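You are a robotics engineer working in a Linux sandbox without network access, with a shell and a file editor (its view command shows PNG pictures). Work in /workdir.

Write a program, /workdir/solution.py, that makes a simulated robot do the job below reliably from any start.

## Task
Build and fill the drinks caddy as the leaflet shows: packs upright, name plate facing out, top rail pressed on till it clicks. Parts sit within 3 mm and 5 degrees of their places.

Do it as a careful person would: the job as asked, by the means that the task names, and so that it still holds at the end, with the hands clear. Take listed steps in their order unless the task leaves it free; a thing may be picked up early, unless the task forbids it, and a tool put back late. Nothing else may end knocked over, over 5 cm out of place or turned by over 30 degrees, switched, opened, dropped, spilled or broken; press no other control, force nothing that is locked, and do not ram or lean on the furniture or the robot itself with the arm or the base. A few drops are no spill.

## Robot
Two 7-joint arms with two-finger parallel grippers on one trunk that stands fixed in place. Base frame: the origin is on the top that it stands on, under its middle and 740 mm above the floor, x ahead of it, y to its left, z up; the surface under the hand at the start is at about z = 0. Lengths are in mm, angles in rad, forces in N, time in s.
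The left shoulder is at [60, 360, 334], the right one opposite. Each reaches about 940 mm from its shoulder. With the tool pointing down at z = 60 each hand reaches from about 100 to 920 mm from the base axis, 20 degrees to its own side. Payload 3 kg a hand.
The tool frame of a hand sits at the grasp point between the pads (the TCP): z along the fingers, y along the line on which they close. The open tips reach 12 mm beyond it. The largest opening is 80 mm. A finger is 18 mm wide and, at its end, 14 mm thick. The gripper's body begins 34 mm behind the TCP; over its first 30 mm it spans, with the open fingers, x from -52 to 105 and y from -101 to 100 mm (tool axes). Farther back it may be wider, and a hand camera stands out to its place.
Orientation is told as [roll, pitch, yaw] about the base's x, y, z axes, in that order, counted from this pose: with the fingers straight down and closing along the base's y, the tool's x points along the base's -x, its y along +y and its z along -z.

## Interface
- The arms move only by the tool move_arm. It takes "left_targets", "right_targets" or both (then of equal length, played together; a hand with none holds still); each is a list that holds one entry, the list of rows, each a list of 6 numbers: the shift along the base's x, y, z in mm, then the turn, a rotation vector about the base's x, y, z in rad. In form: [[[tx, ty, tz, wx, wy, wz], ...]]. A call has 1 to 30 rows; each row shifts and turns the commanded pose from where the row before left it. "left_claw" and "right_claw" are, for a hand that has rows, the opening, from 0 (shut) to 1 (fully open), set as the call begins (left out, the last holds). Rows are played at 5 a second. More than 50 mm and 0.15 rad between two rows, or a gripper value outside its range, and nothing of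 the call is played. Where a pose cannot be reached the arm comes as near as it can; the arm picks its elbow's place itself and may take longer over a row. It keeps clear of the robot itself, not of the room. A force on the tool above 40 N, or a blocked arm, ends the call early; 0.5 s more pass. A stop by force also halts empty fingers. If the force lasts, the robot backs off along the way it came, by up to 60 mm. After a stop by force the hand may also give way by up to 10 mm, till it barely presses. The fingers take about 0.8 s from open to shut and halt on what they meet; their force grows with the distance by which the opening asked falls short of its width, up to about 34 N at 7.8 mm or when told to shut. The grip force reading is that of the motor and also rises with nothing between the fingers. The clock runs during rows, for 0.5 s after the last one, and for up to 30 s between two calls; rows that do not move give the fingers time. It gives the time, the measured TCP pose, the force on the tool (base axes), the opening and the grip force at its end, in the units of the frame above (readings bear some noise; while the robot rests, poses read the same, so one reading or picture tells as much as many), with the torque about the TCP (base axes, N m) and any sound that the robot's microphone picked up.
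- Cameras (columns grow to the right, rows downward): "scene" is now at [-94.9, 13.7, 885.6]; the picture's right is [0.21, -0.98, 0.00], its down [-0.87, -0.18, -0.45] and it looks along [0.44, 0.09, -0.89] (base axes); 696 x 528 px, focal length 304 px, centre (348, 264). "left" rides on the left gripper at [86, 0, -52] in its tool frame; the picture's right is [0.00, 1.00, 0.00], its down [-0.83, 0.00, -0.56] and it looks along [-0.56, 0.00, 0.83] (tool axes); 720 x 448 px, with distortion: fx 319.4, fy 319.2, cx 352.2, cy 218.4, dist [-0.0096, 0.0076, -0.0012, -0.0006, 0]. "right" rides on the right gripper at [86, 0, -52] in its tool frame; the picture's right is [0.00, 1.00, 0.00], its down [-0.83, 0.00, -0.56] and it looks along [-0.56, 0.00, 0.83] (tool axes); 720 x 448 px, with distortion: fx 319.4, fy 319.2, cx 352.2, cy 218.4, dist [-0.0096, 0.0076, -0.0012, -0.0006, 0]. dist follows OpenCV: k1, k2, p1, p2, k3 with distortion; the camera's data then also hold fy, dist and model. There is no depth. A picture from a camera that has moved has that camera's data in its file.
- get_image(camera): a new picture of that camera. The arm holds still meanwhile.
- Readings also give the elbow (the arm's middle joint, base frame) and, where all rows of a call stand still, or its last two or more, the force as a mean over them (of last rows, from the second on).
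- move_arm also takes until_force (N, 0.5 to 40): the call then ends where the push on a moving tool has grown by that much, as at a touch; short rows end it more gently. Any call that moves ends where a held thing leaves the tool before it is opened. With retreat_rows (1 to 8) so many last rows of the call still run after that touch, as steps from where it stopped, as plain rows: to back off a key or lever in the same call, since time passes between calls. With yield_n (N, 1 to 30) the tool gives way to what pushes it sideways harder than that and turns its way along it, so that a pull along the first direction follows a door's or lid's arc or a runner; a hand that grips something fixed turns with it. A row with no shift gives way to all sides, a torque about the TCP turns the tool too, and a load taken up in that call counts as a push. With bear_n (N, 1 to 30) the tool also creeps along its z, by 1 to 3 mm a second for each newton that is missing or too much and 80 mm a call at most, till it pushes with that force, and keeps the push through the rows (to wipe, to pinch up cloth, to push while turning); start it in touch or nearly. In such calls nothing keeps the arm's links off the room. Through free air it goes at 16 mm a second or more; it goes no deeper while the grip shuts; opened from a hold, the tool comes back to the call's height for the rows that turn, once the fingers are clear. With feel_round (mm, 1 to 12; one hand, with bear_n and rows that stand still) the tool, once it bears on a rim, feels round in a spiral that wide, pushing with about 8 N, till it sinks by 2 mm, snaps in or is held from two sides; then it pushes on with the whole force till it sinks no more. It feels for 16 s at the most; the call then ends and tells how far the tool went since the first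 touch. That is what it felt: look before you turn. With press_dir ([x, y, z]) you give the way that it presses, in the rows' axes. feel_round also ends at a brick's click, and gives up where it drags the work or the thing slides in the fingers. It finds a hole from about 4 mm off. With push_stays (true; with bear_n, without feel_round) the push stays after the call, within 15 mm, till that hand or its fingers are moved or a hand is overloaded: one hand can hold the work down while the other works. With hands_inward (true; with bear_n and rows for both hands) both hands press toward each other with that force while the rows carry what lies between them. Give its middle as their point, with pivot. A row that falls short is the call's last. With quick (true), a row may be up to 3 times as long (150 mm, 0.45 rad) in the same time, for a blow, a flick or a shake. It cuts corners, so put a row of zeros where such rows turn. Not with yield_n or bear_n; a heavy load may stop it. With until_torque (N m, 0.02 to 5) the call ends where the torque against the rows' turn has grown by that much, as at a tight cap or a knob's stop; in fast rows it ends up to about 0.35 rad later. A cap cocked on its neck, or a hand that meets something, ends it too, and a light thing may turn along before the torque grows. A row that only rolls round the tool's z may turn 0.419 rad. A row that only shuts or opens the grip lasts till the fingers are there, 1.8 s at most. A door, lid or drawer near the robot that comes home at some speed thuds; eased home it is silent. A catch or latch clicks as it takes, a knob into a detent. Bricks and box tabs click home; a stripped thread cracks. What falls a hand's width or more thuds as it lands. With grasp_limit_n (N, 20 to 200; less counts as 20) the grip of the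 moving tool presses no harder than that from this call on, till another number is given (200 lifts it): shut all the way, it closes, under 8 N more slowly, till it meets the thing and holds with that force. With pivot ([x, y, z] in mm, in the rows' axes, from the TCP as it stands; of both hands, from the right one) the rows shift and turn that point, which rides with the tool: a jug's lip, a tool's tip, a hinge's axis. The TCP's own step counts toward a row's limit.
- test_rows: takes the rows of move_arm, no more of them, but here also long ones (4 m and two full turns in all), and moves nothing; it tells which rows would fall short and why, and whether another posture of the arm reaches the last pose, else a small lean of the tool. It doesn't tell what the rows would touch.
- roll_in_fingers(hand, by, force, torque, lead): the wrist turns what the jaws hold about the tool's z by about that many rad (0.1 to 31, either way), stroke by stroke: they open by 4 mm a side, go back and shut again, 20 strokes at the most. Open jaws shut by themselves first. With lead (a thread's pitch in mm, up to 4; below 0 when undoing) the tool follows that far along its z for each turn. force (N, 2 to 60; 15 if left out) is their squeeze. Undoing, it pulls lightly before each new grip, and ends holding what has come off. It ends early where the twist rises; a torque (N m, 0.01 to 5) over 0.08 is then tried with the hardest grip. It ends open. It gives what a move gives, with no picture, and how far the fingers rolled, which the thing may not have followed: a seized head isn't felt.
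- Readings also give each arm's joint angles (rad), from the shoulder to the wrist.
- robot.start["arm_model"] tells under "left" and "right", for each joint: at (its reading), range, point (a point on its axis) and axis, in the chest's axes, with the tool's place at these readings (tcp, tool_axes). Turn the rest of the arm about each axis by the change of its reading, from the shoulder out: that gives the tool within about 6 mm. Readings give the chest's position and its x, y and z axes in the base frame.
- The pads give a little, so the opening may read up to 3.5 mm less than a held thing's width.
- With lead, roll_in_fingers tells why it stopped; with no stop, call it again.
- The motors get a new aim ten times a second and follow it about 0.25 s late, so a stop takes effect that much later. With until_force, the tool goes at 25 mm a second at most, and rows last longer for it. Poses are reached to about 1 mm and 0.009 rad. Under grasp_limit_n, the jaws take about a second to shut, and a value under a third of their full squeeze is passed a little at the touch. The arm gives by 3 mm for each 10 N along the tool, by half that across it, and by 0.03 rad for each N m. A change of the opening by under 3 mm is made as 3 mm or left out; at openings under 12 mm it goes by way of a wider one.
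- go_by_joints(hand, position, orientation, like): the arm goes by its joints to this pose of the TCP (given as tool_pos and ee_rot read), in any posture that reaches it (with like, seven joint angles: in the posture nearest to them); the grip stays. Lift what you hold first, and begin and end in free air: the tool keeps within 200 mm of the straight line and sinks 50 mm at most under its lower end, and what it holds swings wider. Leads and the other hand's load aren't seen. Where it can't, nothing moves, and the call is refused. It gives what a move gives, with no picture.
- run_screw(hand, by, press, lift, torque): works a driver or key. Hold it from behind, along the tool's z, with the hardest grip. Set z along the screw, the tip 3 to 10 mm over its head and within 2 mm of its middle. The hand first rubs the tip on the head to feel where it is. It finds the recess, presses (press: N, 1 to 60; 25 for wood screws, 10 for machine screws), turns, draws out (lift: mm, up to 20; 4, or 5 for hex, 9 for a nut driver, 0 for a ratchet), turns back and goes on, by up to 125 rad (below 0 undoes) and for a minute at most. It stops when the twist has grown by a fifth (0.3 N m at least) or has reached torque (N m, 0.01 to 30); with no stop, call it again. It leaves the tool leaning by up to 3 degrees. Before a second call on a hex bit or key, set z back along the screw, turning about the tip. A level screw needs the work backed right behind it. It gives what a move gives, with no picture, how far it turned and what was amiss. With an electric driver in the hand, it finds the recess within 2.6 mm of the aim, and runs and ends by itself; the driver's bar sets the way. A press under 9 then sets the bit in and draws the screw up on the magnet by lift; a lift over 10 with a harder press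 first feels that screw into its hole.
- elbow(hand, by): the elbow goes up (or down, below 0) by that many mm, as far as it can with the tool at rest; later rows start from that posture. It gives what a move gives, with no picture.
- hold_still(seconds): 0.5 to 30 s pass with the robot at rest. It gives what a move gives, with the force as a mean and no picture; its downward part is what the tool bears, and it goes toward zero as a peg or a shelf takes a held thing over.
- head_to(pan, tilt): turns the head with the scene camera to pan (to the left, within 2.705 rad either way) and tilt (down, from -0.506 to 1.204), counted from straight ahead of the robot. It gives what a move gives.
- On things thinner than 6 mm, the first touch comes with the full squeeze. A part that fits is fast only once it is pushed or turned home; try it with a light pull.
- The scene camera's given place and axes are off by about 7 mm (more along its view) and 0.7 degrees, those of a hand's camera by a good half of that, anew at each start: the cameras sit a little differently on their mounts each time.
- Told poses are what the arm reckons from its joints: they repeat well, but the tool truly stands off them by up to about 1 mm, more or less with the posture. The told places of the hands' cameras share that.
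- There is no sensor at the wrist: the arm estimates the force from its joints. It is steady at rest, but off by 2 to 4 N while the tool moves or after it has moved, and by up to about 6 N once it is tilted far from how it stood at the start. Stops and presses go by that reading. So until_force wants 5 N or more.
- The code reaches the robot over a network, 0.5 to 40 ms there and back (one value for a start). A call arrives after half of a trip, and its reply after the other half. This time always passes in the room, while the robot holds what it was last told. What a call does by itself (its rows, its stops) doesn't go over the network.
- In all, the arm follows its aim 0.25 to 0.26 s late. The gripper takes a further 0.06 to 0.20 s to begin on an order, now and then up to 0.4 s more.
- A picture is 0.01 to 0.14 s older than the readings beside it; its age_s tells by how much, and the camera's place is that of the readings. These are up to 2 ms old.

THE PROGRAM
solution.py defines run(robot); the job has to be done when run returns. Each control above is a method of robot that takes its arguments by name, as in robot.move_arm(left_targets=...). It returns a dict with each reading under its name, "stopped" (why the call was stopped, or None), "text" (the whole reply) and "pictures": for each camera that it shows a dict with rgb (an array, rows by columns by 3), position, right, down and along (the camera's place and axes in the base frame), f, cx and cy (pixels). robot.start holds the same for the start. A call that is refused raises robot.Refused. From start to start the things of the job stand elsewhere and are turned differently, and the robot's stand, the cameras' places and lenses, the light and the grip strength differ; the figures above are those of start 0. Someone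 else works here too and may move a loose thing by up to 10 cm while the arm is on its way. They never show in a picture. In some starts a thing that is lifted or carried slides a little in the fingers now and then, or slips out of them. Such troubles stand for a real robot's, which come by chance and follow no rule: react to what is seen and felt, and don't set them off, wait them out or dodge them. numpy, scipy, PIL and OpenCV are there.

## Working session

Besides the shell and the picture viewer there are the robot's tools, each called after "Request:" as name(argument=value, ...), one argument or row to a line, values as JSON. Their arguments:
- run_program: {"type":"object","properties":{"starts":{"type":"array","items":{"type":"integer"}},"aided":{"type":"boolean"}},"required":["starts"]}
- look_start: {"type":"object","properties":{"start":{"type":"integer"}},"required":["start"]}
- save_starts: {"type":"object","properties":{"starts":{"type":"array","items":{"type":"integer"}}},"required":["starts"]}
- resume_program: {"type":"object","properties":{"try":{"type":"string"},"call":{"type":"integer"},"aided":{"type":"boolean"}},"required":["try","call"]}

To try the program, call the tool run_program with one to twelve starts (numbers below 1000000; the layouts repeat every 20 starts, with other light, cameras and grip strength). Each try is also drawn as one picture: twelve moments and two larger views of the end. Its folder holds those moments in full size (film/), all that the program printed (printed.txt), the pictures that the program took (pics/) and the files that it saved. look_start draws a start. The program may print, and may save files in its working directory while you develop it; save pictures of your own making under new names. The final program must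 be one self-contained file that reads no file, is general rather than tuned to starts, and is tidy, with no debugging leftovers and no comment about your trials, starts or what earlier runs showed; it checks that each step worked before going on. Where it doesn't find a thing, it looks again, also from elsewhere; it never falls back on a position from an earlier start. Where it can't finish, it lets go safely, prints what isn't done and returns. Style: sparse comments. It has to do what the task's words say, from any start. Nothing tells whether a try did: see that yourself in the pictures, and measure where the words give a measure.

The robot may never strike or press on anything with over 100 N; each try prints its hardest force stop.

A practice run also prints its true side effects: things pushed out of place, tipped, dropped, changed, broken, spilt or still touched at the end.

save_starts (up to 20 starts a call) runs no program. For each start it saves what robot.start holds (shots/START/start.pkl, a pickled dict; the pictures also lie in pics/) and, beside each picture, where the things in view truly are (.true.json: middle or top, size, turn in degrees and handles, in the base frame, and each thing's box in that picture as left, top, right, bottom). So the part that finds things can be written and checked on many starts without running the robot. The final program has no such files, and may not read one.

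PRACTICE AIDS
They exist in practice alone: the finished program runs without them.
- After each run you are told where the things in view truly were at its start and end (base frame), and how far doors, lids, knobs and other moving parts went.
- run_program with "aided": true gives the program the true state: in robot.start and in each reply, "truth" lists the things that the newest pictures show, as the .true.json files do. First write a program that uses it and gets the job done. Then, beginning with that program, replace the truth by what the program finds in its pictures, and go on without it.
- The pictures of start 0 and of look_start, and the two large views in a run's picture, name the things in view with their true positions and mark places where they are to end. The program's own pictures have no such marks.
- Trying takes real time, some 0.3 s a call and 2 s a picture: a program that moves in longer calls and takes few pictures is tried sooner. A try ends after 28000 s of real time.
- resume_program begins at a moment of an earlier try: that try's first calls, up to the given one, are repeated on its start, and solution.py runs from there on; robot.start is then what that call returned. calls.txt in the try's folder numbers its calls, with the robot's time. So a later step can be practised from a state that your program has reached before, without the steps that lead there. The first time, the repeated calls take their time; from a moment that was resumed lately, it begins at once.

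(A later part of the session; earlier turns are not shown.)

```bash
cd /workdir && cat src/f_cell.py src/g_scene.py
```

```text
# ---------------------------------------------------------------- moving about the table

HOVER = 40.0
MEETING_PLACES = ((560, -190, 200), (480, -90, 230), (400, 0, 270))


class Cell:
    """The two arms, what is known to stand round them, and safe ways between poses."""

    def __init__(self, robot):
        self.robot = robot
        self.arms = {side: Arm(robot, side) for side in ("left", "right")}
        self.things, self.parked = [], set()
        unknown = Shape([box((100, 600), (-520, 660), (0, 105))])
        envelope = Shape([box((-330, 330), (-2, 2), (0, 300))])
        self.outlines = [Thing("parts", unknown, np.eye(4)), Thing("leaflet", envelope, leaning(LEAFLET_X, 180))]

    def other(self, arm):
        return self.arms["left" if arm.side == "right" else "right"]

    def obstacles(self, skip=(), floor=True):
        held = [arm.held for arm in self.arms.values()]
        rows = [solids(thing.boxes, thing.T) for thing in self.things + self.outlines
                if thing not in skip and thing not in held and not thing.lost]
        return np.vstack([solids(ROOM if floor else ROOM[1:], np.eye(4))] + rows)

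    def clearance(self, arm, poses, alone=False):
        """The gap that the hand and its load leave at each of these tool poses."""
        other, obstacles = self.other(arm), self.obstacles()
        if not alone and other.side not in self.parked:
            obstacles = np.vstack([obstacles, *other.bulk([other.T])])
        return np.min([separations(part, obstacles, 55).reshape(len(poses), -1).min(1) for part in arm.bulk(poses)], 0)

    def waypoints(self, arm, ends):
        """The two ends, then poses above them and high between them, with their joint angles."""
        raised = [shifted(T, EZ * by) for T in ends for by in (30, 70, 120, 170) if T[2, 3] + by < 330]
        q, cost = arm.postures(ends + raised)
        q[0] = q[0] if cost[0] < 10 else arm.q
        if cost[1] > 10:
            raise Trouble("the place is out of the %s hand's reach" % arm.side)
        upright = arm.postures([pose(arm.shoulder * (1, 1, 0) + (reach, 0, z), DOWN)
                                for reach in (380, 480, 600) for z in (210, 300)])[0]
        high = np.array([[turn, *bent[1:6], roll] for bent in upright for roll in q[:2, 6]
                         for turn in np.linspace(q[0, 0], q[1, 0], 4)])
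        kept = [k for k in range(len(q)) if k < 2 or cost[k] < 10]
        return np.array([*np.array(ends + raised)[kept], *arm.forward(high)[0]]), np.vstack([q[kept], high])

    def route(self, arm, target):
        """The shortest way to the target that keeps clear of everything, by more the farther it is from its ends."""
        poses, q = self.waypoints(arm, [arm.aim, target])
        room = self.clearance(arm, poses)

        def clear(path, margin):
            away = np.maximum(norm(np.array(path)[:, None, :2, 3] - poses[:2, :2, 3]) - 5, 0)
            return self.clearance(arm, path) >= np.minimum((room[:2] - 2 + margin / 100 * away).min(1), margin)

        for margin in (50, 22, 8) if arm.held else (22, 8):
            length = norm(poses[:, None, :3, 3] - poses[:, :3, 3]) / 60 + np.abs(q[:, None] - q).max(2) / 0.2 + 2
            length[:, ~clear(poses, margin)] = 0
            legs = {}
            while True:
                previous = dijkstra(length, indices=0, return_predecessors=True)[1]
                if previous[1] < 0:
                    break
                way = [1]
                while way[0]:
                    way.insert(0, previous[way[0]])
                for a, b in zip(way, way[1:]):
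                    if (a, b) not in legs:
                        path = legs[a, b] = arm.sweep(q[[a, b]], poses[[a, b]])
                        dense = [T for A, B in zip([poses[a], *path], path) for T in line(A, B, 20, 0.08)]
                        length[a, b] *= clear(dense, margin).all()
                if all(length[a, b] for a, b in zip(way, way[1:])):
                    return [T for a, b in zip(way, way[1:]) for T in [*legs[a, b], poses[b]]]
        raise Trouble("the %s hand has no clear way" % arm.side)

    def travel(self, arm, target, opening=None):
        other = self.other(arm)
        if other.side not in self.parked and not other.held:
            self.park(other)
        self.parked.discard(arm.side)
        self.go(arm, target, opening, 1)

    def go(self, arm, target, opening=None, rest=0):
        arm.opening = arm.opening if opening is None else opening
        arm.follow(self.route(arm, target), opening, rest)
        if not arm.arrived(target):
            raise Trouble("the %s hand fell short" % arm.side)

    def park(self, arm):
        outward = np.sign(arm.shoulder[1])
        self.go(arm, pose(arm.shoulder * (1, 1, 0) + (300, 290 * outward, 290), pointing(0.3 * outward)))
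        self.parked.add(arm.side)

    def view(self, arm, T):
        self.travel(arm, T, None if arm.held else 80)
        return arm.look()

    def usable(self, arm, poses, margin=25.0, awkward=3.0):
        """Those of the poses that the arm reaches with room to spare, the easiest first."""
        cost, room = arm.postures(poses)[1], self.clearance(arm, poses, not self.other(arm).held)
        return [poses[k] for k in np.argsort(cost) if cost[k] < awkward and room[k] > margin]

    def meeting(self, first, relative, penalties):
        """A pose in free air for one hand from which the other reaches one of the relative poses, and which one."""
        second, inward = self.other(first), -np.sign(first.shoulder[1])
        options = [(pose(at, rot(EX * inward * lean) @ rot(-EY * out) @ pointing(roll * PI / 6)), 0.5 * k)
                   for k, at in enumerate(MEETING_PLACES) for lean in (0.1, 0.45, 0.8, 1.15, 1.45)
                   for out in (-0.2, 0.25, 0.7) for roll in range(12)]
        poses, cost = (np.array(column) for column in zip(*options))
        cost += first.postures(poses)[1] + 100 * (self.clearance(first, poses, True) < 25)
        theirs = poses[:, None] @ np.array(relative)
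        i, j = np.nonzero((cost < 5)[:, None] & (theirs[..., 2, 2] < 0.15) & (inward * theirs[..., 1, 2] < 0.05))
        total = cost[i] + np.array(penalties)[j] + 2 * np.maximum(theirs[i, j, 2, 2] + 0.4, 0)
        i, j, total = (column[np.argsort(total)[:1500]] for column in (i, j, total))
        if len(i):
            total += np.maximum(*(second.postures(theirs[i, j] @ pose(-EZ * back))[1] for back in (0, HOVER)))
        for k in np.argsort(total)[:50]:
            if total[k] < 30 and self.clearance(second, theirs[i[k], j[k]][None], True)[0] > 25:
                return poses[i[k]], j[k]
        raise Trouble("the hands cannot meet")

    def varied(self, arm, poses, count):
        """A few usable poses that differ most in their axes, in an order that is quick to visit."""
        poses = self.usable(arm, poses)
        chosen = poses[:1]
        while len(chosen) < min(count, len(poses)):
            chosen.append(max(poses, key=lambda T: min(norm(gap(T, other)[3:]) for other in chosen)))
        rolls = arm.postures(chosen)[0][:, 6] if chosen else []
        chosen = [chosen[k] for k in np.argsort(rolls)]
        return chosen[::-1] if chosen and arm.q[6] > np.mean(rolls) else chosen


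def leaning(x, y):
    return flat(x, y, 5, -PI / 2) @ pose(R=rot(-EX * LEAFLET_LEAN))


# ---------------------------------------------------------------- knowing where things are

# For each hand: where its camera looks (point, distance, yaw, tilt), and what it seeks in which part of the table.
LOOKS = {"left": (((400, 520, 0), 370, 0, 0.6), ((340, 480, 30), 290, 1.0, 0.45), ((380, 200, 0), 400, -0.6, 0.6),
                  ((300, 140, 0), 370, -1.0, 0.45)),
         "right": (((450, -400, 0), 400, 0, 0.6), ((420, -330, 20), 320, 1.6, 0.1), ((380, -170, 20), 320, 3.0, 0.1),
                   ((450, -120, 0), 400, 0, 0.6), ((400, -130, 20), 300, 0, 0.1), ((400, -100, 20), 320, -1.2, 0.1),
                   ((330, 60, 0), 400, 0.6, 0.6))}
KIT = {"left": (("long side", SIDE, 2), ("middle wall", MIDDLE, 1), ("top rail", RAIL, 1)),
       "right": (("divider", DIVIDER, 5), ("pack", PACK, 8), ("name plate", PLATE, 1))}
ZONES = {"left": ((150, 520), (250, 660)), "right": ((180, 620), (-520, 150)), "base": ((150, 420), (-30, 330))}
SEEN = 0.5


class Scene(Cell):
    def __init__(self, robot):
        super().__init__(robot)
        self.base, self.leaflet = Thing("base", BASE, None), Thing("leaflet", LEAFLET, None)
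        self.overviews = {}

    def screens(self, *apart):
        held = {arm.held: (Shape(arm.held.shape.boxes + GROW * 2), arm.T @ inv(arm.grasp))
                for arm in self.arms.values() if arm.held}
        return [held.get(thing, (thing.shape, thing.T)) for thing in self.things if thing not in apart and not thing.lost]

    def looks_of(self, thing):
        """The shape to know a thing by: the base counts with what has been built on it."""
        parts = [(part.shape, part.home) for part in self.things if part.home is not None and part.shape is not PACK]
        return built_shape(parts) if thing is self.base else thing.shape

    def loose(self, shape=None):
        return [thing for thing in self.things if thing.home is None and thing not in (self.base, self.leaflet)
                and shape in (None, thing.shape)]

    def move_base(self, T):
        self.base.T = T
        for thing in self.things:
            if thing.home is not None:
                thing.T = T @ thing.home

    def look_round(self, arm, at, count, distance=240):
        poses = [arm.viewpoint(at, distance, yaw, tilt) for yaw in np.arange(12) * PI / 6 for tilt in (0.7, 0.35, 0)]
        return [self.view(arm, T) for T in self.varied(arm, poses, count)]

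    def glance(self, arm, thing):
        """A picture of a thing from aside, at the least turn of the hand."""
        yaw = np.arctan2(-arm.T[1, 0], -arm.T[0, 0])
        for turn in (0.7, 1.4, 2.2, 0):
            poses = [arm.viewpoint(thing.middle, 230, yaw + way * turn, tilt) for way in (-1, 1) for tilt in (0, 0.35)]
            for T in self.usable(arm, poses, 20, 2)[:1]:
                return [self.view(arm, T)]
        return [arm.look()]

    def survey(self):
        for arm in self.arms.values():
            known = list(self.things)
            for swing in (0, 0.35, -0.35):
                self.things = list(known)
                try:
                    self.take_stock(arm, swing)
                    break
                except Trouble as trouble:
                    print("Looking again:", trouble)
            else:
                raise Trouble("not all parts were found")
        self.outlines = self.trays()

    def take_stock(self, arm, swing):
        poses = [arm.viewpoint(at, distance, yaw + swing, tilt) for at, distance, yaw, tilt in LOOKS[arm.side]]
        views = [self.view(arm, T) for T in poses if self.usable(arm, [T], 10, 10)]
        self.find_base(arm, views)
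        self.overviews[arm.side] = views
        if len(self.overviews) == 2:
            self.find_leaflet(sum(self.overviews.values(), []))
        for name, shape, count in KIT[arm.side]:
            if shape is PACK:
                self.things += self.find_packs(views, ZONES[arm.side], list(TINTS))
                continue
            found = search(views, shape, ZONES[arm.side], count + 1, (TRAY_TOP,), RESTS[:1], self.screens())
            if len(found) < count or found[count - 1][0] < 0.6:
                raise Trouble("a %s is missing" % name)
            self.things += [Thing(name, shape, T) for _, T in found[:count]]

    def find_base(self, arm, views):
        """Finds the base, and from it how this hand's camera sits."""
        def merit(T):
            return sum(sorted(support([view], BASE, snap([view], BASE, T, (16, 16, 12, 0, 0, 0.04))) for view in views)[-2:])

        base = self.base
        base.T = max(candidates(views, BASE, 0, ZONES["base"], 6, step=2.5) + [base.T] * (base in self.things), key=merit)
        close = self.look_round(arm, base.middle, 5)
        calibrate(arm, views + close, base)
        base.T = max((base.T, base.T @ ABOUT_FACE), key=lambda T: support(close, SLOT, T))
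        if len(close) < 3 or support(close, BASE, base.T) < 0.6:
            raise Trouble("the base is not clear to see")
        arm.recentre(pad_offset(views + close, arm.width))
        arm.doubt = 0
        if base not in self.things:
            self.things.append(base)

    def find_leaflet(self, views):
        found = [fit(views, LEAFLET, snap(views, LEAFLET, leaning(LEAFLET_X, y), (14, 25, 3, 0, 0, 0.05)),
                     (8, 8, 2, 0.005, 0.01, 0.03)) for y in range(10, 330, 40)]
        self.leaflet.T = max(found, key=lambda T: support(views, LEAFLET, T))
        if support(views, LEAFLET, self.leaflet.T) < SEEN:
            raise Trouble("the leaflet is not clear to see")
        self.things.append(self.leaflet)

    def find_packs(self, views, region, flavours, floors=(0, TRAY_TOP)):
        screens = self.screens()
        found = search(views, PACK, region, len(flavours) + 4, floors, RESTS, screens)
        found = [(score, T) for score, T in found if score > SEEN]
        others = [screens + [(PACK, U) for score, U in found if U is not T and score > 0.6] for _, T in found]
        tints = [tint_of(views, T, hiding) for (_, T), hiding in zip(found, others)]
        cost = np.array([[(norm(tint - TINTS[flavour]) / 0.3) ** 2 + (0.8 - score) * 4
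                          for tint, (score, _) in zip(tints, found)] for flavour in flavours])
        rows, columns = linear_sum_assignment(cost)
        if len(rows) < len(flavours) or cost[rows, columns].max() > 1.3:
            raise Trouble("a pack is missing")
        packs = []
        for flavour, k in zip(flavours, columns):
            T = found[k][1] if found[k][1][2, 2] > -0.7 else found[k][1] @ HEAD_DOWN
            wrong_way = uprightness(views, T, others[k]) < (-0.5 if T[2, 2] > 0.7 else 0)
            packs.append(Thing(flavour, PACK, T @ HEAD_DOWN if wrong_way else T))
        return packs

    def spot(self, views, thing, reach=5.0):
        """Corrects the pose of a resting thing from new pictures; tells whether they show it there."""
        shape, screens, prior = self.looks_of(thing), self.screens(thing), levelled(thing.shape, thing.T)
        turn = 1.6 / np.max(shape.hi - shape.lo)
        T = snap(views, shape, prior, (reach, reach, 1.2, 0, 0, reach * turn), screens)
        T = fit(views, shape, T, (reach / 2, reach / 2, 1, 0.003, 0.003, reach * turn), screens, prior=prior)
        if support(views, shape, T, screens, 1) < SEEN:
            return False
        if thing is self.base:
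            self.move_base(flat(*T[:3, 3], yaw_of(T)))
        else:
            thing.T = T
        return True

    def find_lost(self):
        for thing in self.things:
            if thing.lost:
                self.find_again(thing)

    def find_again(self, thing):
        """Seeks a thing that is no longer where it was, near there first."""
        thing.lost, at = True, thing.middle * (1, 1, 0)
        busy = [arm for arm in self.arms.values() if arm.held]
        arm = busy[0] if busy else self.arms["left" if at[1] > 220 else "right"]
        for distance, reach in ((300, 150), (400, 300)):
            views = self.look_round(arm, at, 4, distance)
            region = [around(at[0], reach), around(at[1], reach)]
            try:
                self.seek(views, thing, region)
                thing.lost = False
                return
            except Trouble as trouble:
                print("Looking again:", trouble)
        raise Trouble("the %s is not to be found" % thing.name)

    def seek(self, views, thing, region):
        if thing.shape is PACK:
            thing.T = self.find_packs(views, region, [thing.name], (0, TRAY_TOP, BASE_TOP))[0].T
            return
        if thing is self.base:
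            scored = []
            for T in candidates(views, BASE, 0, region, 4, step=2):
                for turned in (T, T @ ABOUT_FACE):
                    self.move_base(turned)
                    if self.spot(views, thing, 8):
                        scored.append((sum(support(views, shape, thing.T, self.screens()) for shape in (BASE, SLOT)), thing.T))
            if not scored:
                raise Trouble("the base is missing")
            self.move_base(max(scored, key=lambda item: item[0])[1])
            return
        found = search(views, thing.shape, region, 3, (0, TRAY_TOP, BASE_TOP), RESTS[:2], self.screens())
        if not found or found[0][0] < 0.6:
            raise Trouble("the %s is missing" % thing.name)
        thing.T = found[0][1]

    def face_plate(self, plate):
        """Turns the name plate's axes so that its printed face is the one toward -y."""
        arm, marks = self.arms["left" if plate.middle[1] > 220 else "right"], {}
        for side in sorted((-1, 1), key=lambda side: side * plate.T[0, 1]):
            out = side * plate.T[:3, 1]
            yaw = np.arctan2(-out[1], -out[0])
            poses = [arm.viewpoint(plate.middle, distance, yaw + swing, tilt)
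                     for distance in (220, 270) for swing in (0, -0.4, 0.4) for tilt in (0, 0.12)]
            for T in self.usable(arm, poses, 15)[:2]:
                views = [self.view(arm, T)]
                if not self.spot(views, plate):
                    plate.lost = True
                    raise Trouble("it is no longer there")
                mark = lettering(views, plate.T, side, self.screens(plate))
                if mark is not None:
                    marks[side] = mark
                    break
            if marks.get(side, 0) > 0.03:
                break
        if not marks:
            raise Trouble("neither of its faces can be seen")
        side = max(marks, key=marks.get)
        if (side if len(marks) == 2 or marks[side] > 0.018 else -side) > 0:
            plate.T = plate.T @ ABOUT_FACE

    def trays(self):
        """The two trays, placed by the parts that stand in their racks."""
        trays = []
        for racked, ahead in ((self.loose(MIDDLE), -35), (self.loose(DIVIDER) + self.loose(PLATE), 60)):
            yaw = np.median([yaw_of(thing.T) % PI for thing in racked]) - PI / 2
            local = np.median([thing.T[:3, 3] @ rot(EZ * yaw) for thing in racked], 0)
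            trays.append(Thing("tray", TRAY, flat(0, 0, 0, yaw) @ flat(local[0] + ahead, local[1], 0)))
        return trays

    def bare_spots(self, shared):
        """Points of the table with nothing round them, which one hand reaches easily, or both if shared."""
        spots = np.array([(x, y, 0) for x in range(380, 670, 47) for y in range(-600, -90, 50)], float)
        costs = np.array([arm.postures([pose(spot + 78 * EZ, DOWN) for spot in spots])[1] for arm in self.arms.values()])
        easy = (costs.max(0) if shared else costs.min(0)) < 1.5
        needed = np.array([box((-40, 40), (-40, 40), (3, 110)), box((-45, 45), (-100, 100), (110, 260))])
        room = separations(solids(needed, [pose(spot) for spot in spots]), self.obstacles(floor=False), 20).reshape(-1, 2).min(1)
        return sorted(spots[easy & (room > 10)], key=lambda spot: -spot[1])[:8]
```

```bash
cd /workdir && cat src/h_handling.py
```

```text
# ---------------------------------------------------------------- choosing grips

# Where along a standing part the pads may go, how far below its top, and where along a lying one.
GRIPS = {PLATE: ((0, -16, 16, -32, 32), (7, 3), (0, -25, 25)), SIDE: ((0, -28, 28, -84, 84), (8, 5), (-28, 28, -84, 84)),
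         MIDDLE: ((0, -28, 28, -56, 56), (10,), (-28, 28)), DIVIDER: ((-ROW_Y, ROW_Y), (4.5,), (-ROW_Y, ROW_Y)),
         RAIL: ((0, -25, 25), (7.5,), (0, -40, 40)), PACK: ((0,), (10, 5), (0, -14, 14, -28, 28))}
BODY_HEIGHTS = {MIDDLE: (0, WALL_TOP - GROOVE_FLOOR), RAIL: RAIL.boxes[0, :, 2]}
TILTS = (0, -0.2, 0.2, -0.38, 0.38, -0.6, 0.6, -0.8, 0.8)
OPEN_BY, LET_GO_BY, TIP = 12.0, 3.0, 12.6
# How far above its place a part is when the pictures for aiming are taken.
AIMING_HEIGHTS = {PLATE: (110, 17), SIDE: (130, 17), MIDDLE: (130, 17), DIVIDER: (70,), PACK: (92,), RAIL: (55,)}

Grip = namedtuple("Grip", "cost arm grasp width goal", defaults=[None])


def upward(T):
    """The axis of a resting thing that points most nearly up, in its own axes."""
    k = np.abs(T[2, :3]).argmax()
    return np.eye(3)[k] * np.sign(T[2, k])


def grips_from(arm, shape, up):
    """The ways to take a part from its side `up`."""
    lo, hi = shape.lo.copy(), shape.hi.copy()
    lo[2], hi[2] = BODY_HEIGHTS.get(shape, (lo[2], hi[2]))
    size, top = hi - lo, (lo + hi) / 2 + up * (hi - lo) / 2
    offsets, depths, lying = GRIPS[shape]
    if not up[2]:
        deepest = size @ np.abs(up) - TIP
        offsets, depths = lying, [depth for depth in (11, 6, 2) if depth < deepest] or [deepest]
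    found = []
    for across in np.eye(3)[(up == 0) & (size < 60)]:
        along = np.cross(across, up)
        for x, depth, yaw, tilt in itertools.product(offsets, depths, (0, PI), TILTS):
            if abs(x) + 8 < size @ np.abs(along) / 2:
                grasp = pose(top, np.c_[along, across, up]) @ pose((x, 0, -depth), pointing(yaw, tilt))
                cost = abs(x) / 25 + 0.1 * (depths[0] - depth) + abs(across[0] * up[2]) + across[2] * abs(up[0]) * 3
                found.append(Grip(cost, arm, grasp, size @ across))
    return found


def effort(arm, poses, lift):
    """How awkward it is to hold each tool pose, and to rise from it."""
    raised = poses + np.outer((0, 0, lift, 0), (0, 0, 0, 1))
    return np.maximum(arm.postures(poses)[1], arm.postures(raised)[1]) + 2 * np.arccos(-poses[:, 2, 2].clip(-1, 1)) ** 2


def cheapest(grips, limit=30):
    return sorted((grip for grip in grips if grip.cost < limit), key=lambda grip: grip.cost)


def beside(grip, others):
    """Those of the other grips for which the hand that has this grip leaves room."""
    if not others:
        return []
    poses = np.array([[other.grasp, other.grasp @ pose(-EZ * HOVER)] for other in others])
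    theirs = np.vstack([hand(pair, other.width + OPEN_BY) for pair, other in zip(poses, others)])
    own = hand([grip.grasp, grip.grasp @ pose(-EZ * HOVER)], grip.width + OPEN_BY)
    room = separations(theirs, own, 25).reshape(len(others), -1).min(1)
    return [other._replace(cost=other.cost + (25 - free) / 10) for other, free in zip(others, room) if free > 8]


class Planner(Scene):
    def movable(self, thing, fixed):
        """The loose things that can be got out of a thing's way: packs, and parts of its own kind."""
        return [other for other in self.loose() if other.shape in (PACK, thing.shape) and not other.lost
                and other is not thing and other not in fixed]

    def picks(self, thing, arm, fixed=()):
        """The grips with which an arm reaches a resting thing."""
        grips, obstacles = grips_from(arm, thing.shape, upward(thing.T)), self.obstacles([thing, *self.movable(thing, fixed)])
        poses = thing.T @ np.array([grip.grasp for grip in grips])
        free = np.array([separation(hand(shifted(T, 2 * EZ), grip.width + OPEN_BY), obstacles, 8) for T, grip in zip(poses, grips)])
        cost = effort(arm, poses, 60) + (8 - free) / 5 + 100 * (free < 2) + (arm.side in self.parked)
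        for missed in thing.missed:
            cost += [2 * (norm(gap(missed.grasp, grip.grasp)[:3]) < 8) + 2 * (missed.arm is arm)
                     + 4 * (missed.arm is arm and np.allclose(missed.grasp, grip.grasp)) for grip in grips]
        return cheapest([grip._replace(cost=grip.cost + more) for grip, more in zip(grips, cost)], 50)

    def deliveries(self, thing, grips, goals):
        """One arm's grips, each with every goal that it reaches."""
        pairs = [grip._replace(goal=goal) for grip in grips for goal in goals if (goal @ grip.grasp)[2, 2] < -0.3][:3000]
        if not pairs:
            return []
        cost = effort(pairs[0].arm, np.array([grip.goal @ grip.grasp for grip in pairs]), AIMING_HEIGHTS[thing.shape][0])
        return cheapest([grip._replace(cost=grip.cost + more) for grip, more in zip(pairs, cost)], 60)

    def least_blocked(self, thing, grips, taking, fixed=()):
        """The grips that have only movable things in their way, and the fewest of those; each with these things."""
        loose = self.movable(thing, fixed)
        bodies, obstacles = [solids(other.boxes, other.T) for other in loose], self.obstacles([thing, *loose])
        found = []
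        for grip, early in itertools.product(grips[:500], (0, 10) if thing.shape is DIVIDER else (0,)):
            swept = []
            if taking:
                swept.append(hand([shifted(thing.T @ grip.grasp, EZ * z) for z in (2, HOVER, 100)], grip.width + OPEN_BY))
            if grip.goal is not None:
                swept.append(hand([shifted(grip.goal @ grip.grasp, EZ * z) for z in (early, HOVER, 100)], grip.width + LET_GO_BY))
            if separation(np.vstack(swept), obstacles, 4) < 0.5:
                continue
            if grip.goal is not None:
                swept.append(solids(thing.shape.boxes, shifted(grip.goal, EZ * 20)))
            blocking = [other for other, body in zip(loose, bodies) if separation(np.vstack(swept), body, 4) < 3.5]
            found.append((grip._replace(cost=grip.cost + 0.4 * early), blocking))
            if sum(not blocking for _, blocking in found) == 30:
                break
        fewest = min((len(blocking) for _, blocking in found), default=0)
        return sorted((item for item in found if len(item[1]) == fewest), key=lambda item: item[0].cost)

    def last_grips(self, thing, arm, goals, fixed=()):
        """The grips that an arm could be given in the air to take the thing to one of the goals."""
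        grips = self.deliveries(thing, grips_from(arm, thing.shape, EZ), goals)
        grips = {grip.grasp.tobytes(): grip for grip in grips[::-1]}.values()
        return self.least_blocked(thing, cheapest(grips), False, fixed)

    def choose(self, thing, goals, fixed=()):
        """The grip to take a thing with, and the packs that have to make way; without a goal if it has to change hands."""
        picks = {arm: self.picks(thing, arm, fixed) for arm in self.arms.values()}
        direct = cheapest([grip for grips in picks.values() for grip in self.deliveries(thing, grips, goals)], 60)
        options = self.least_blocked(thing, direct, True, fixed)[:1]
        if not options or options[0][1] or options[0][0].cost > 6:
            for arm, grips in picks.items():
                last = self.last_grips(thing, self.other(arm), goals, fixed)
                for grip, blocking in self.least_blocked(thing, grips, True, fixed) if last else ():
                    onward = cheapest(beside(grip, [other for other, _ in last]))
                    if onward:
                        options.append((grip._replace(cost=grip.cost + onward[0].cost + 4), blocking + last[0][1]))
        if not options and thing.shape is not PACK:
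            able = [arm for arm in picks if self.last_grips(thing, arm, goals, fixed)]
            options = [(grip._replace(cost=grip.cost + (15 if arm in able else 22)), blocking) for arm, grips in picks.items()
                       if able for grip, blocking in self.least_blocked(thing, grips, True, fixed)]
        return min(options, key=lambda option: option[0].cost + 6 * len(option[1]), default=(None, None))


# ---------------------------------------------------------------- taking, passing and setting down

class Handler(Planner):
    def fetch(self, thing, goals, waiting=()):
        """Takes the thing so that it can go to one of goals(), after setting aside the packs in the way; gives the arm."""
        for _ in range(12):
            self.find_lost()
            grip, blocking = self.choose(thing, goals(), [*waiting, *(part for part in self.loose() if part.shape is not PACK)])
            if grip is None:
                return None
            if blocking:
                self.set_aside(blocking[0], (*waiting, thing))
            elif self.take(thing, grip):
                return grip.arm
        raise Trouble("it could not be taken")

    def take(self, thing, grip):
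        arm, before = grip.arm, thing.T
        thing.missed.append(grip)
        self.travel(arm, shifted(thing.T @ grip.grasp, EZ * HOVER), grip.width + OPEN_BY)
        thing.lost = not self.spot([arm.look()], thing)
        if thing.lost or norm(gap(before, thing.T)[:2]) > 4:
            thing.missed.pop()
            return False
        if not self.close_on(thing, grip, EZ):
            return False
        thing.missed = []
        if arm.follow(line(arm.aim, shifted(arm.aim, EZ * 12), 4) + [shifted(arm.aim, EZ * HOVER)]):
            raise Trouble("it is stuck")
        return True

    def close_on(self, thing, grip, away):
        """Comes in from the direction `away` and grips; tells whether that worked."""
        arm, target = grip.arm, thing.T @ grip.grasp
        for start, end in ((22, 12), (12, 0)):
            lag = gap(arm.T, arm.aim) * (end == 0)
            way = [nudged(shifted(target, away * d), lag) for d in (start, end)]
            if arm.follow(way[:end > 0] + line(*way, 4), until_force=10):
                arm.shift(away * 0.8)
                break
        if norm(gap(arm.T, target)[:3]) < 3.5:
            arm.rows([STILL], 0)
            if max(grip.width - 4.5, 0.5) < arm.width < grip.width + 2:
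                miss = gap(np.eye(4), inv(target) @ arm.T) * (1, 0, 1, 0, 1, 0)
                arm.held, arm.grasp = thing, grip.grasp @ nudged(np.eye(4), miss)
                arm.span, arm.opening = arm.width, grip.width
                return True
            arm.rows([STILL], grip.width + OPEN_BY)
        self.withdraw(arm, away)
        return False

    def withdraw(self, arm, away=EZ):
        arm.shift(away * HOVER, 20, rest=2)

    def let_go(self, arm, by, away=EZ):
        thing, arm.held = arm.held, None
        thing.T = arm.T @ inv(arm.grasp)
        arm.rows([STILL], arm.opening + by)
        self.withdraw(arm, away)

    def feel_grasp(self, arm, view):
        """Measures in a picture how the load sits between the fingers; tells how well that is borne out."""
        shape, axes = arm.held.shape, view.tool[:3, :3]
        start = view.tool @ inv(arm.grasp)
        T = fit([view], shape, snap([view], shape, start, (1.8, 2, 0.6, 0, 0, 0), axes=axes),
                (1.5, 1.5, 0.7, 0.003, 0.008, 0.01), prior=start, axes=axes)
        arm.grasp = inv(T) @ view.tool
        return support([view], shape, T, swell=2)

    def inspect(self, arm):
        """Shows the load to the other hand's camera from the side, to find how it has slid."""
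        other, shape = self.other(arm), arm.held.shape
        cameras = [pose((0, 0, 25), rot(EX * side * (PI / 2 + lean)) @ rot(EY * swing) @ rot(EZ * roll * PI / 2)) @ pose(-EZ * 250)
                   for side in (-1, 1) for lean in (0, 0.3) for swing in (-0.35, 0, 0.35) for roll in range(4)]
        relative = np.array(cameras) @ inv(other.mount)
        here, k = self.meeting(arm, relative, np.zeros(len(relative)))
        self.travel(arm, here)
        view = self.view(other, here @ relative[k])
        screens, axes = [(Shape(np.vstack([HAND, finger_boxes(arm.width)])), arm.T)], arm.T[:3, :3]
        random = np.random.default_rng(0)
        slides = random.normal(size=(60000, 6)) * (9, 1, 10, 0, 0.8, 0) * random.random((60000, 1)) ** 0.5
        poses = hunt([view], shape, arm.T @ twisted(np.eye(4), slides) @ inv(arm.grasp), (3, 0.5, 3, 0, 0.05, 0), 8, axes)
        poses = [fit([view], shape, T, (3, 1.5, 3, 0.006, 0.05, 0.006), screens, axes=axes) for T in poses]
        T = max(poses, key=lambda T: support([view], shape, T, screens, 1))
        if support([view], shape, T, screens, 1) < SEEN:
            raise Trouble("it is not clear to see between the fingers")
        change = gap(inv(arm.grasp), inv(arm.T) @ T) * (1, 0, 1, 0, 1, 0)
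        arm.grasp = inv(nudged(inv(arm.grasp), change))
        self.feel_grasp(arm, arm.look())
        self.park(other)

    def hand_over(self, giver, goals):
        """Passes the load to the other hand: to a grip that suits the goals, or to one from which it can come back."""
        thing, taker = giver.held, self.other(giver)
        own = Grip(0, giver, giver.grasp, giver.opening)
        grips = beside(own, [grip for grip, blocking in self.last_grips(thing, taker, goals) if not blocking])
        if not grips:
            back = [grip for grip, blocking in self.last_grips(thing, giver, goals) if not blocking]
            sides = [grip for up in (EZ, -EZ, EX, -EX) for grip in grips_from(taker, thing.shape, up)]
            grips = list(itertools.islice((grip for grip in cheapest(beside(own, sides)) if not back or beside(grip, back)), 40))
        if not grips:
            raise Trouble("there is no room for the other hand")
        here, k = self.meeting(giver, [inv(giver.grasp) @ grip.grasp for grip in grips], [grip.cost for grip in grips])
        self.travel(giver, here)
        if self.feel_grasp(giver, giver.look()) < SEEN:
            return self.inspect(giver)
        thing.T = giver.T @ inv(giver.grasp)
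        self.travel(taker, thing.T @ grips[k].grasp @ pose(-EZ * HOVER), grips[k].width + OPEN_BY)
        views, screens = [taker.look()], [(Shape(np.vstack([HAND, finger_boxes(giver.width)])), giver.T)]
        found = snap(views, thing.shape, thing.T, (4, 4, 3, 0, 0, 0), screens, taker.T[:3, :3])
        thing.T = fit(views, thing.shape, found, (2.5, 2.5, 1.5, 0.012, 0.012, 0.012), screens, prior=thing.T, axes=taker.T[:3, :3])
        if support(views, thing.shape, thing.T, screens, 2) < SEEN or not self.close_on(thing, grips[k], -taker.T[:3, 2]):
            return self.inspect(giver)
        self.let_go(giver, OPEN_BY, -giver.T[:3, 2])
        self.park(giver)

    def ready(self, thing, goals, height=0):
        """The grip and goal with which the held thing can come down to this height, after changing hands if need be."""
        for _ in range(6):
            arm = next(arm for arm in self.arms.values() if arm.held is thing)
            grips = self.deliveries(thing, [Grip(0, arm, arm.grasp, arm.opening)], [shifted(goal, EZ * height) for goal in goals])
            for grip, _ in self.least_blocked(thing, grips, False)[:1]:
                return grip._replace(goal=shifted(grip.goal, -EZ * height))
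            self.hand_over(arm, goals)
        raise Trouble("it cannot be held as it has to be")

    def spots_for(self, up, shared=False):
        """Poses for a pack on the bare table, with its side `up` on top."""
        R = Rotation.align_vectors([EZ], [up])[0].as_matrix()
        rest = pose(-R @ (0, 0, 41) + EZ * (np.abs(up) @ (PACK.hi - PACK.lo) / 2), R)
        return [flat(*spot, yaw) @ rest for spot in self.bare_spots(shared) for yaw in np.arange(8) * PI / 4]

    def set_aside(self, pack, waiting=()):
        """Stands a pack on a bare spot, or else lays it there as it lies."""
        for goals in (lambda: self.spots_for(EZ, True), lambda: self.spots_for(EZ), lambda: self.spots_for(upward(pack.T))):
            if self.fetch(pack, goals, waiting):
                return self.set_down(self.ready(pack, goals()))
        raise Trouble("the %s pack cannot be gripped" % pack.name)

    def set_down(self, grip):
        arm, thing, goal = grip.arm, grip.arm.held, grip.goal
        self.travel(arm, shifted(goal, EZ * 25) @ arm.grasp)
        if self.feel_grasp(arm, arm.look()) < SEEN:
            self.inspect(arm)
            return self.set_down(self.ready(thing, self.spots_for(upward(goal))))
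        above, below = (shifted(goal, EZ * z) @ arm.grasp for z in (5, -4))
        arm.follow(line(arm.aim, above, 5, 0.05) + line(above, below, 1.5), until_force=7)
        self.let_go(arm, 20)
        thing.T = pose(thing.T[:3, 3] * (1, 1, 0) + goal[2, 3] * EZ, goal[:3, :3])
        thing.lost = not self.spot([arm.look()], thing, 7)
```

```bash
cd /workdir && cat src/i_job.py
```

```text
# ---------------------------------------------------------------- the job

# The heights at which a part that goes straight down changes between creeping and moving freely.
STRAIGHT_IN = {DIVIDER: (50, 43, 26, 19, 4, -3), PACK: (51, 43, 4, -3), RAIL: (40, 33, 18, 10)}
# The height under which a part has passed all that it can catch on.
LOOSE_AT = {PLATE: 4.5, SIDE: 4.5, MIDDLE: 4.5, DIVIDER: 19.5, PACK: 20, RAIL: 3}
GROOVE_DEPTH = BASE_TOP - GROOVE_FLOOR


def either_way(x, y, z, yaw=0.0):
    return [flat(x, y, z, yaw), flat(x, y, z, yaw + PI)]


class Job(Handler):
    def steps(self):
        """The leaflet's steps, each a list of jobs in free order: a name, a shape and the poses on the base that will do."""
        def row(flavours, y):
            return [(name, PACK, either_way(x, y, BASE_TOP)) for name, x in zip(flavours, CELL_X)]

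        return [[("name plate", PLATE, [flat(0, PLATE_Y, GROOVE_FLOOR)])],
                [("long side", SIDE, either_way(0, y, GROOVE_FLOOR)) for y in (-SIDE_Y, SIDE_Y)],
                [("middle wall", MIDDLE, either_way(0, 0, GROOVE_FLOOR))],
                [("divider", DIVIDER, either_way(x, 0, BASE_TOP, PI / 2)) for x in NOTCH_X],
                row(BACK_ROW, ROW_Y + 0.5), row(FRONT_ROW, -ROW_Y - 0.5),
                [("top rail", RAIL, either_way(0, 0, WALL_TOP))]]

    def goals(self, homes):
        return [self.base.T @ home for home in homes]

    def easiest(self, tasks):
        """Shares out the parts among the tasks; gives the task with the least in its way, and its part."""
        def distance(task):
            return min(norm((self.goals(task[2])[0][:3, 3] - arm.shoulder)[:2]) for arm in self.arms.values())

        tasks = sorted(tasks, key=distance)
        # Close to a shoulder the hand has to lean over the next cells, so they stay empty till then.
        if tasks[0][1] is PACK and distance(tasks[0]) < 250:
            del tasks[1:]
        things = self.loose(tasks[0][1])
        cost, blocked = np.full((2, len(tasks), len(things)), 99.0)
        for (i, (name, _, homes)), (j, thing) in itertools.product(enumerate(tasks), enumerate(things)):
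            if thing.name == name:
                grip, blocking = self.choose(thing, self.goals(homes))
                if grip:
                    cost[i, j], blocked[i, j] = grip.cost, sum(1 if other.shape is PACK else 9 for other in blocking)
        i, j = min(zip(*linear_sum_assignment(cost ** 2 + 30 * (blocked % 9))), key=lambda pair: blocked[pair])
        return tasks[i], things[j]

    def work(self):
        self.todo = self.steps()
        self.survey()
        while self.todo:
            task, thing = self.easiest(self.todo[0])
            self.install(thing, task[2])
            self.todo[0] = [other for other in self.todo[0] if other is not task]
            self.todo = [step for step in self.todo if step]

    def holder(self, thing):
        return next((arm for arm in self.arms.values() if arm.held is thing), None)

    def install(self, thing, homes):
        doubtful = False
        for _ in range(8):
            try:
                for arm in self.arms.values():
                    if arm.held not in (None, thing):
                        self.set_down(self.ready(arm.held, self.spots_for(EZ)))
                if not self.holder(thing):
                    self.get(thing, homes)
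                elif doubtful:
                    self.inspect(self.holder(thing))
                grip = self.ready(thing, self.goals(homes), LOOSE_AT[thing.shape])
                home = min(homes, key=lambda home: norm(gap(self.base.T @ home, grip.goal)[3:]))
                return self.insert(grip.arm, home, doubtful)
            except Trouble as trouble:
                print("%s: %s" % (thing.name, trouble))
                doubtful = bool(self.holder(thing))
        raise Trouble("the %s would not go in" % thing.name)

    def get(self, thing, homes):
        if thing.shape is PLATE:
            self.find_lost()
            self.face_plate(thing)
        if thing.shape is PACK and self.choose(thing, self.goals(homes))[0] is None:
            self.set_aside(thing)
        if not self.fetch(thing, lambda: self.goals(homes)):
            raise Trouble("no grip suits it")

    def aim(self, arm, home, inspected):
        """Hovers over the place and measures base and load in the same picture."""
        heights = AIMING_HEIGHTS[arm.held.shape]
        for height in heights:
            target = shifted(self.base.T @ home, EZ * height) @ arm.grasp
            if height == heights[0]:
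                self.travel(arm, target)
            elif arm.follow(line(arm.aim, target, 5, 0.03), rest=2, until_force=10):
                self.withdraw(arm)
                raise Trouble("something is in its way")
            view = arm.look()
            clear = self.feel_grasp(arm, view)
            if height != heights[0]:
                self.spot([view], self.base, 1.2)
            elif clear < (0.4 if inspected else 0.6):
                raise Trouble("it may have slid in the fingers")
            elif not self.spot([view], self.base):
                self.find_again(self.base)
                raise Trouble("the base has been moved")

    def align(self, arm, target, point, tolerance):
        """Brings a point of the load to where the target would put it. The joints stick, so each try comes from one side."""
        outward = (target[:3, 3] - arm.shoulder) * (1, 1, 0)
        run_up = np.r_[2.5 * np.cross(EZ, outward) / norm(outward) + 7 * EZ, 0, 0, 0.02]
        step = gap(arm.aim, target)
        for _ in range(5):
            arm.rows([step + run_up, STILL, -run_up * (1, 1, 0.4, 1, 1, 1), -run_up * (0, 0, 0.6, 0, 0, 0), STILL])
            turn = gap(arm.T, target)[5]
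            error = apply(target, point) - apply(arm.T, point)
            if norm(error[:2]) < tolerance and abs(turn) < tolerance / 70:
                break
            step = np.r_[error - np.cross(EZ * turn, arm.T[:3, :3] @ point), 0, 0, turn]

    def creep(self, arm, poses, force):
        """Goes on from where the tool is as the poses go on from the first, slowly where they lie close."""
        way = poses[:1] + [T for a, b in zip(poses, poses[1:]) for T in line(a, b, 5 if norm(gap(a, b)[:3]) > 14 else 1.8, 0.02)]
        return arm.rows([gap(a, b) for a, b in zip(way, way[1:])], until_force=force)

    def approach(self, arm, target, point, tolerance):
        above = shifted(target, EZ * 7)
        if arm.aim[2, 3] > above[2, 3] and arm.follow(line(arm.aim, above, 5, 0.03), until_force=10):
            self.withdraw(arm)
            raise Trouble("something is in its way")
        self.align(arm, target, apply(inv(arm.grasp), point), tolerance)

    def height(self, arm, goal, point=(0, 0, 0)):
        return apply(inv(goal) @ arm.T @ inv(arm.grasp), point)[2]

    def tip_in(self, arm, goal):
        """Sets one end of a wall into its groove, pushes it to the groove's end and lowers the rest."""
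        length = 2 * arm.held.shape.hi[0]
        lead = np.sign(arm.grasp[0, 3] + 30 * arm.grasp[0, 0])
        corner = EX * lead * length / 2

        def tipped(ahead, aside, z, rise):
            return goal @ pose(corner + (lead * ahead, aside, z), rot(EY * lead * rise / length)) @ pose(-corner) @ arm.grasp

        for aside in (0, 0.8, -0.8, 1.6, -1.6):
            self.approach(arm, tipped(-3, aside, GROOVE_DEPTH + 4, 11), corner, 0.35)
            self.creep(arm, [tipped(-3, aside, z, 11) for z in (GROOVE_DEPTH + 4, 4, -4)], 7)
            if self.height(arm, goal, corner) < GROOVE_DEPTH / 2:
                break
        else:
            return
        self.creep(arm, [tipped(ahead, 0, z, rise) for ahead, z, rise in
                         ((-3, 0, 11), (-2, 2.5, 11), (1.5, 2.5, 9), (2.2, 2.5, 6), (2.9, 2.5, 3), (3.2, 2, 0), (3.2, -4, 0))], 14)

    def lowest(self, arm, goal):
        """How far down the load can come before the hand meets something."""
        obstacles = self.obstacles()
        return next(z for z in np.r_[-3:60:0.5]
                    if z > 59 or separation(hand(shifted(goal, EZ * max(z, 0)) @ arm.grasp, arm.opening), obstacles, 1) > 0.3)

    def feel_in(self, arm, force):
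        """Bears on the rim and feels round for the opening."""
        arm.rows([STILL], bear_n=force, feel_round=3, press_dir=[0, 0, -1])
        arm.aim = arm.T

    def slide_in(self, arm, goal):
        shape, lowest = arm.held.shape, self.lowest(arm, goal)
        heights = np.maximum(STRAIGHT_IN[shape], lowest)
        way = [shifted(goal, EZ * z) @ arm.grasp for z in heights]
        self.approach(arm, way[0], np.zeros(3), 0.8 if shape is PACK else 0.4)
        for _ in range(3):
            stopped, now = self.creep(arm, way, 12), self.height(arm, goal)
            if not stopped or now < max(heights[-1], 0) + 2.5:
                return
            self.feel_in(arm, 10)
            high = self.height(arm, goal)
            if high > now - 1.5 or high < max(heights[-1], 0) + 1.5:
                return
            way = [shifted(goal, EZ * z) @ arm.grasp for z in (high, *heights[heights < high])]

    def insert(self, arm, home, inspected):
        thing, shape = arm.held, arm.held.shape
        self.aim(arm, home, inspected)
        goal = self.base.T @ home
        if shape in STRAIGHT_IN:
            self.slide_in(arm, goal)
        else:
            self.tip_in(arm, goal)
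        if shape is RAIL:
            self.press(arm, goal)
        high = self.height(arm, goal)
        if high > LOOSE_AT[shape] + 1:
            arm.shift(EZ * (min(AIMING_HEIGHTS[shape][0], 70) - high), 10)
            raise Trouble("it stopped %.0f mm above its place" % high)
        self.let_go(arm, LET_GO_BY if shape is PACK else 6)
        self.check(arm, thing, home)

    def press(self, arm, goal):
        arm.shift(-EZ * (self.height(arm, goal) + 10), 1.2, until_force=35)

    def check(self, arm, thing, home):
        thing.T = self.base.T @ home
        views = [arm.look()] if thing.shape is PACK else self.glance(arm, thing)
        self.spot(views, self.base, 3)
        screens, goal = self.screens(thing), self.base.T @ home
        seated = fit(views, thing.shape, goal, (1.5, 1.5, 1, 0.02, 0.01, 0.02), screens, (3, 2, 1.3, 1))
        other = fit(views, thing.shape, snap(views, thing.shape, goal, (3, 3, 8, 0, 0, 0), screens), ANYHOW, screens)
        score, doubt = (support(views, thing.shape, T, screens, 2) for T in (seated, other))
        if score < max(SEEN - 0.1, doubt - 0.15):
            thing.T, thing.lost = other, doubt < SEEN
            raise Trouble("it does not sit in its place")
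        thing.home, thing.T = home, goal

    def finish(self):
        for arm in self.arms.values():
            try:
                if arm.side not in self.parked:
                    self.park(arm)
            except Trouble as trouble:
                print(trouble)


def run(robot):
    job = Job(robot)
    try:
        job.work()
    except Trouble as trouble:
        print("Not finished:", trouble)
    job.finish()
```

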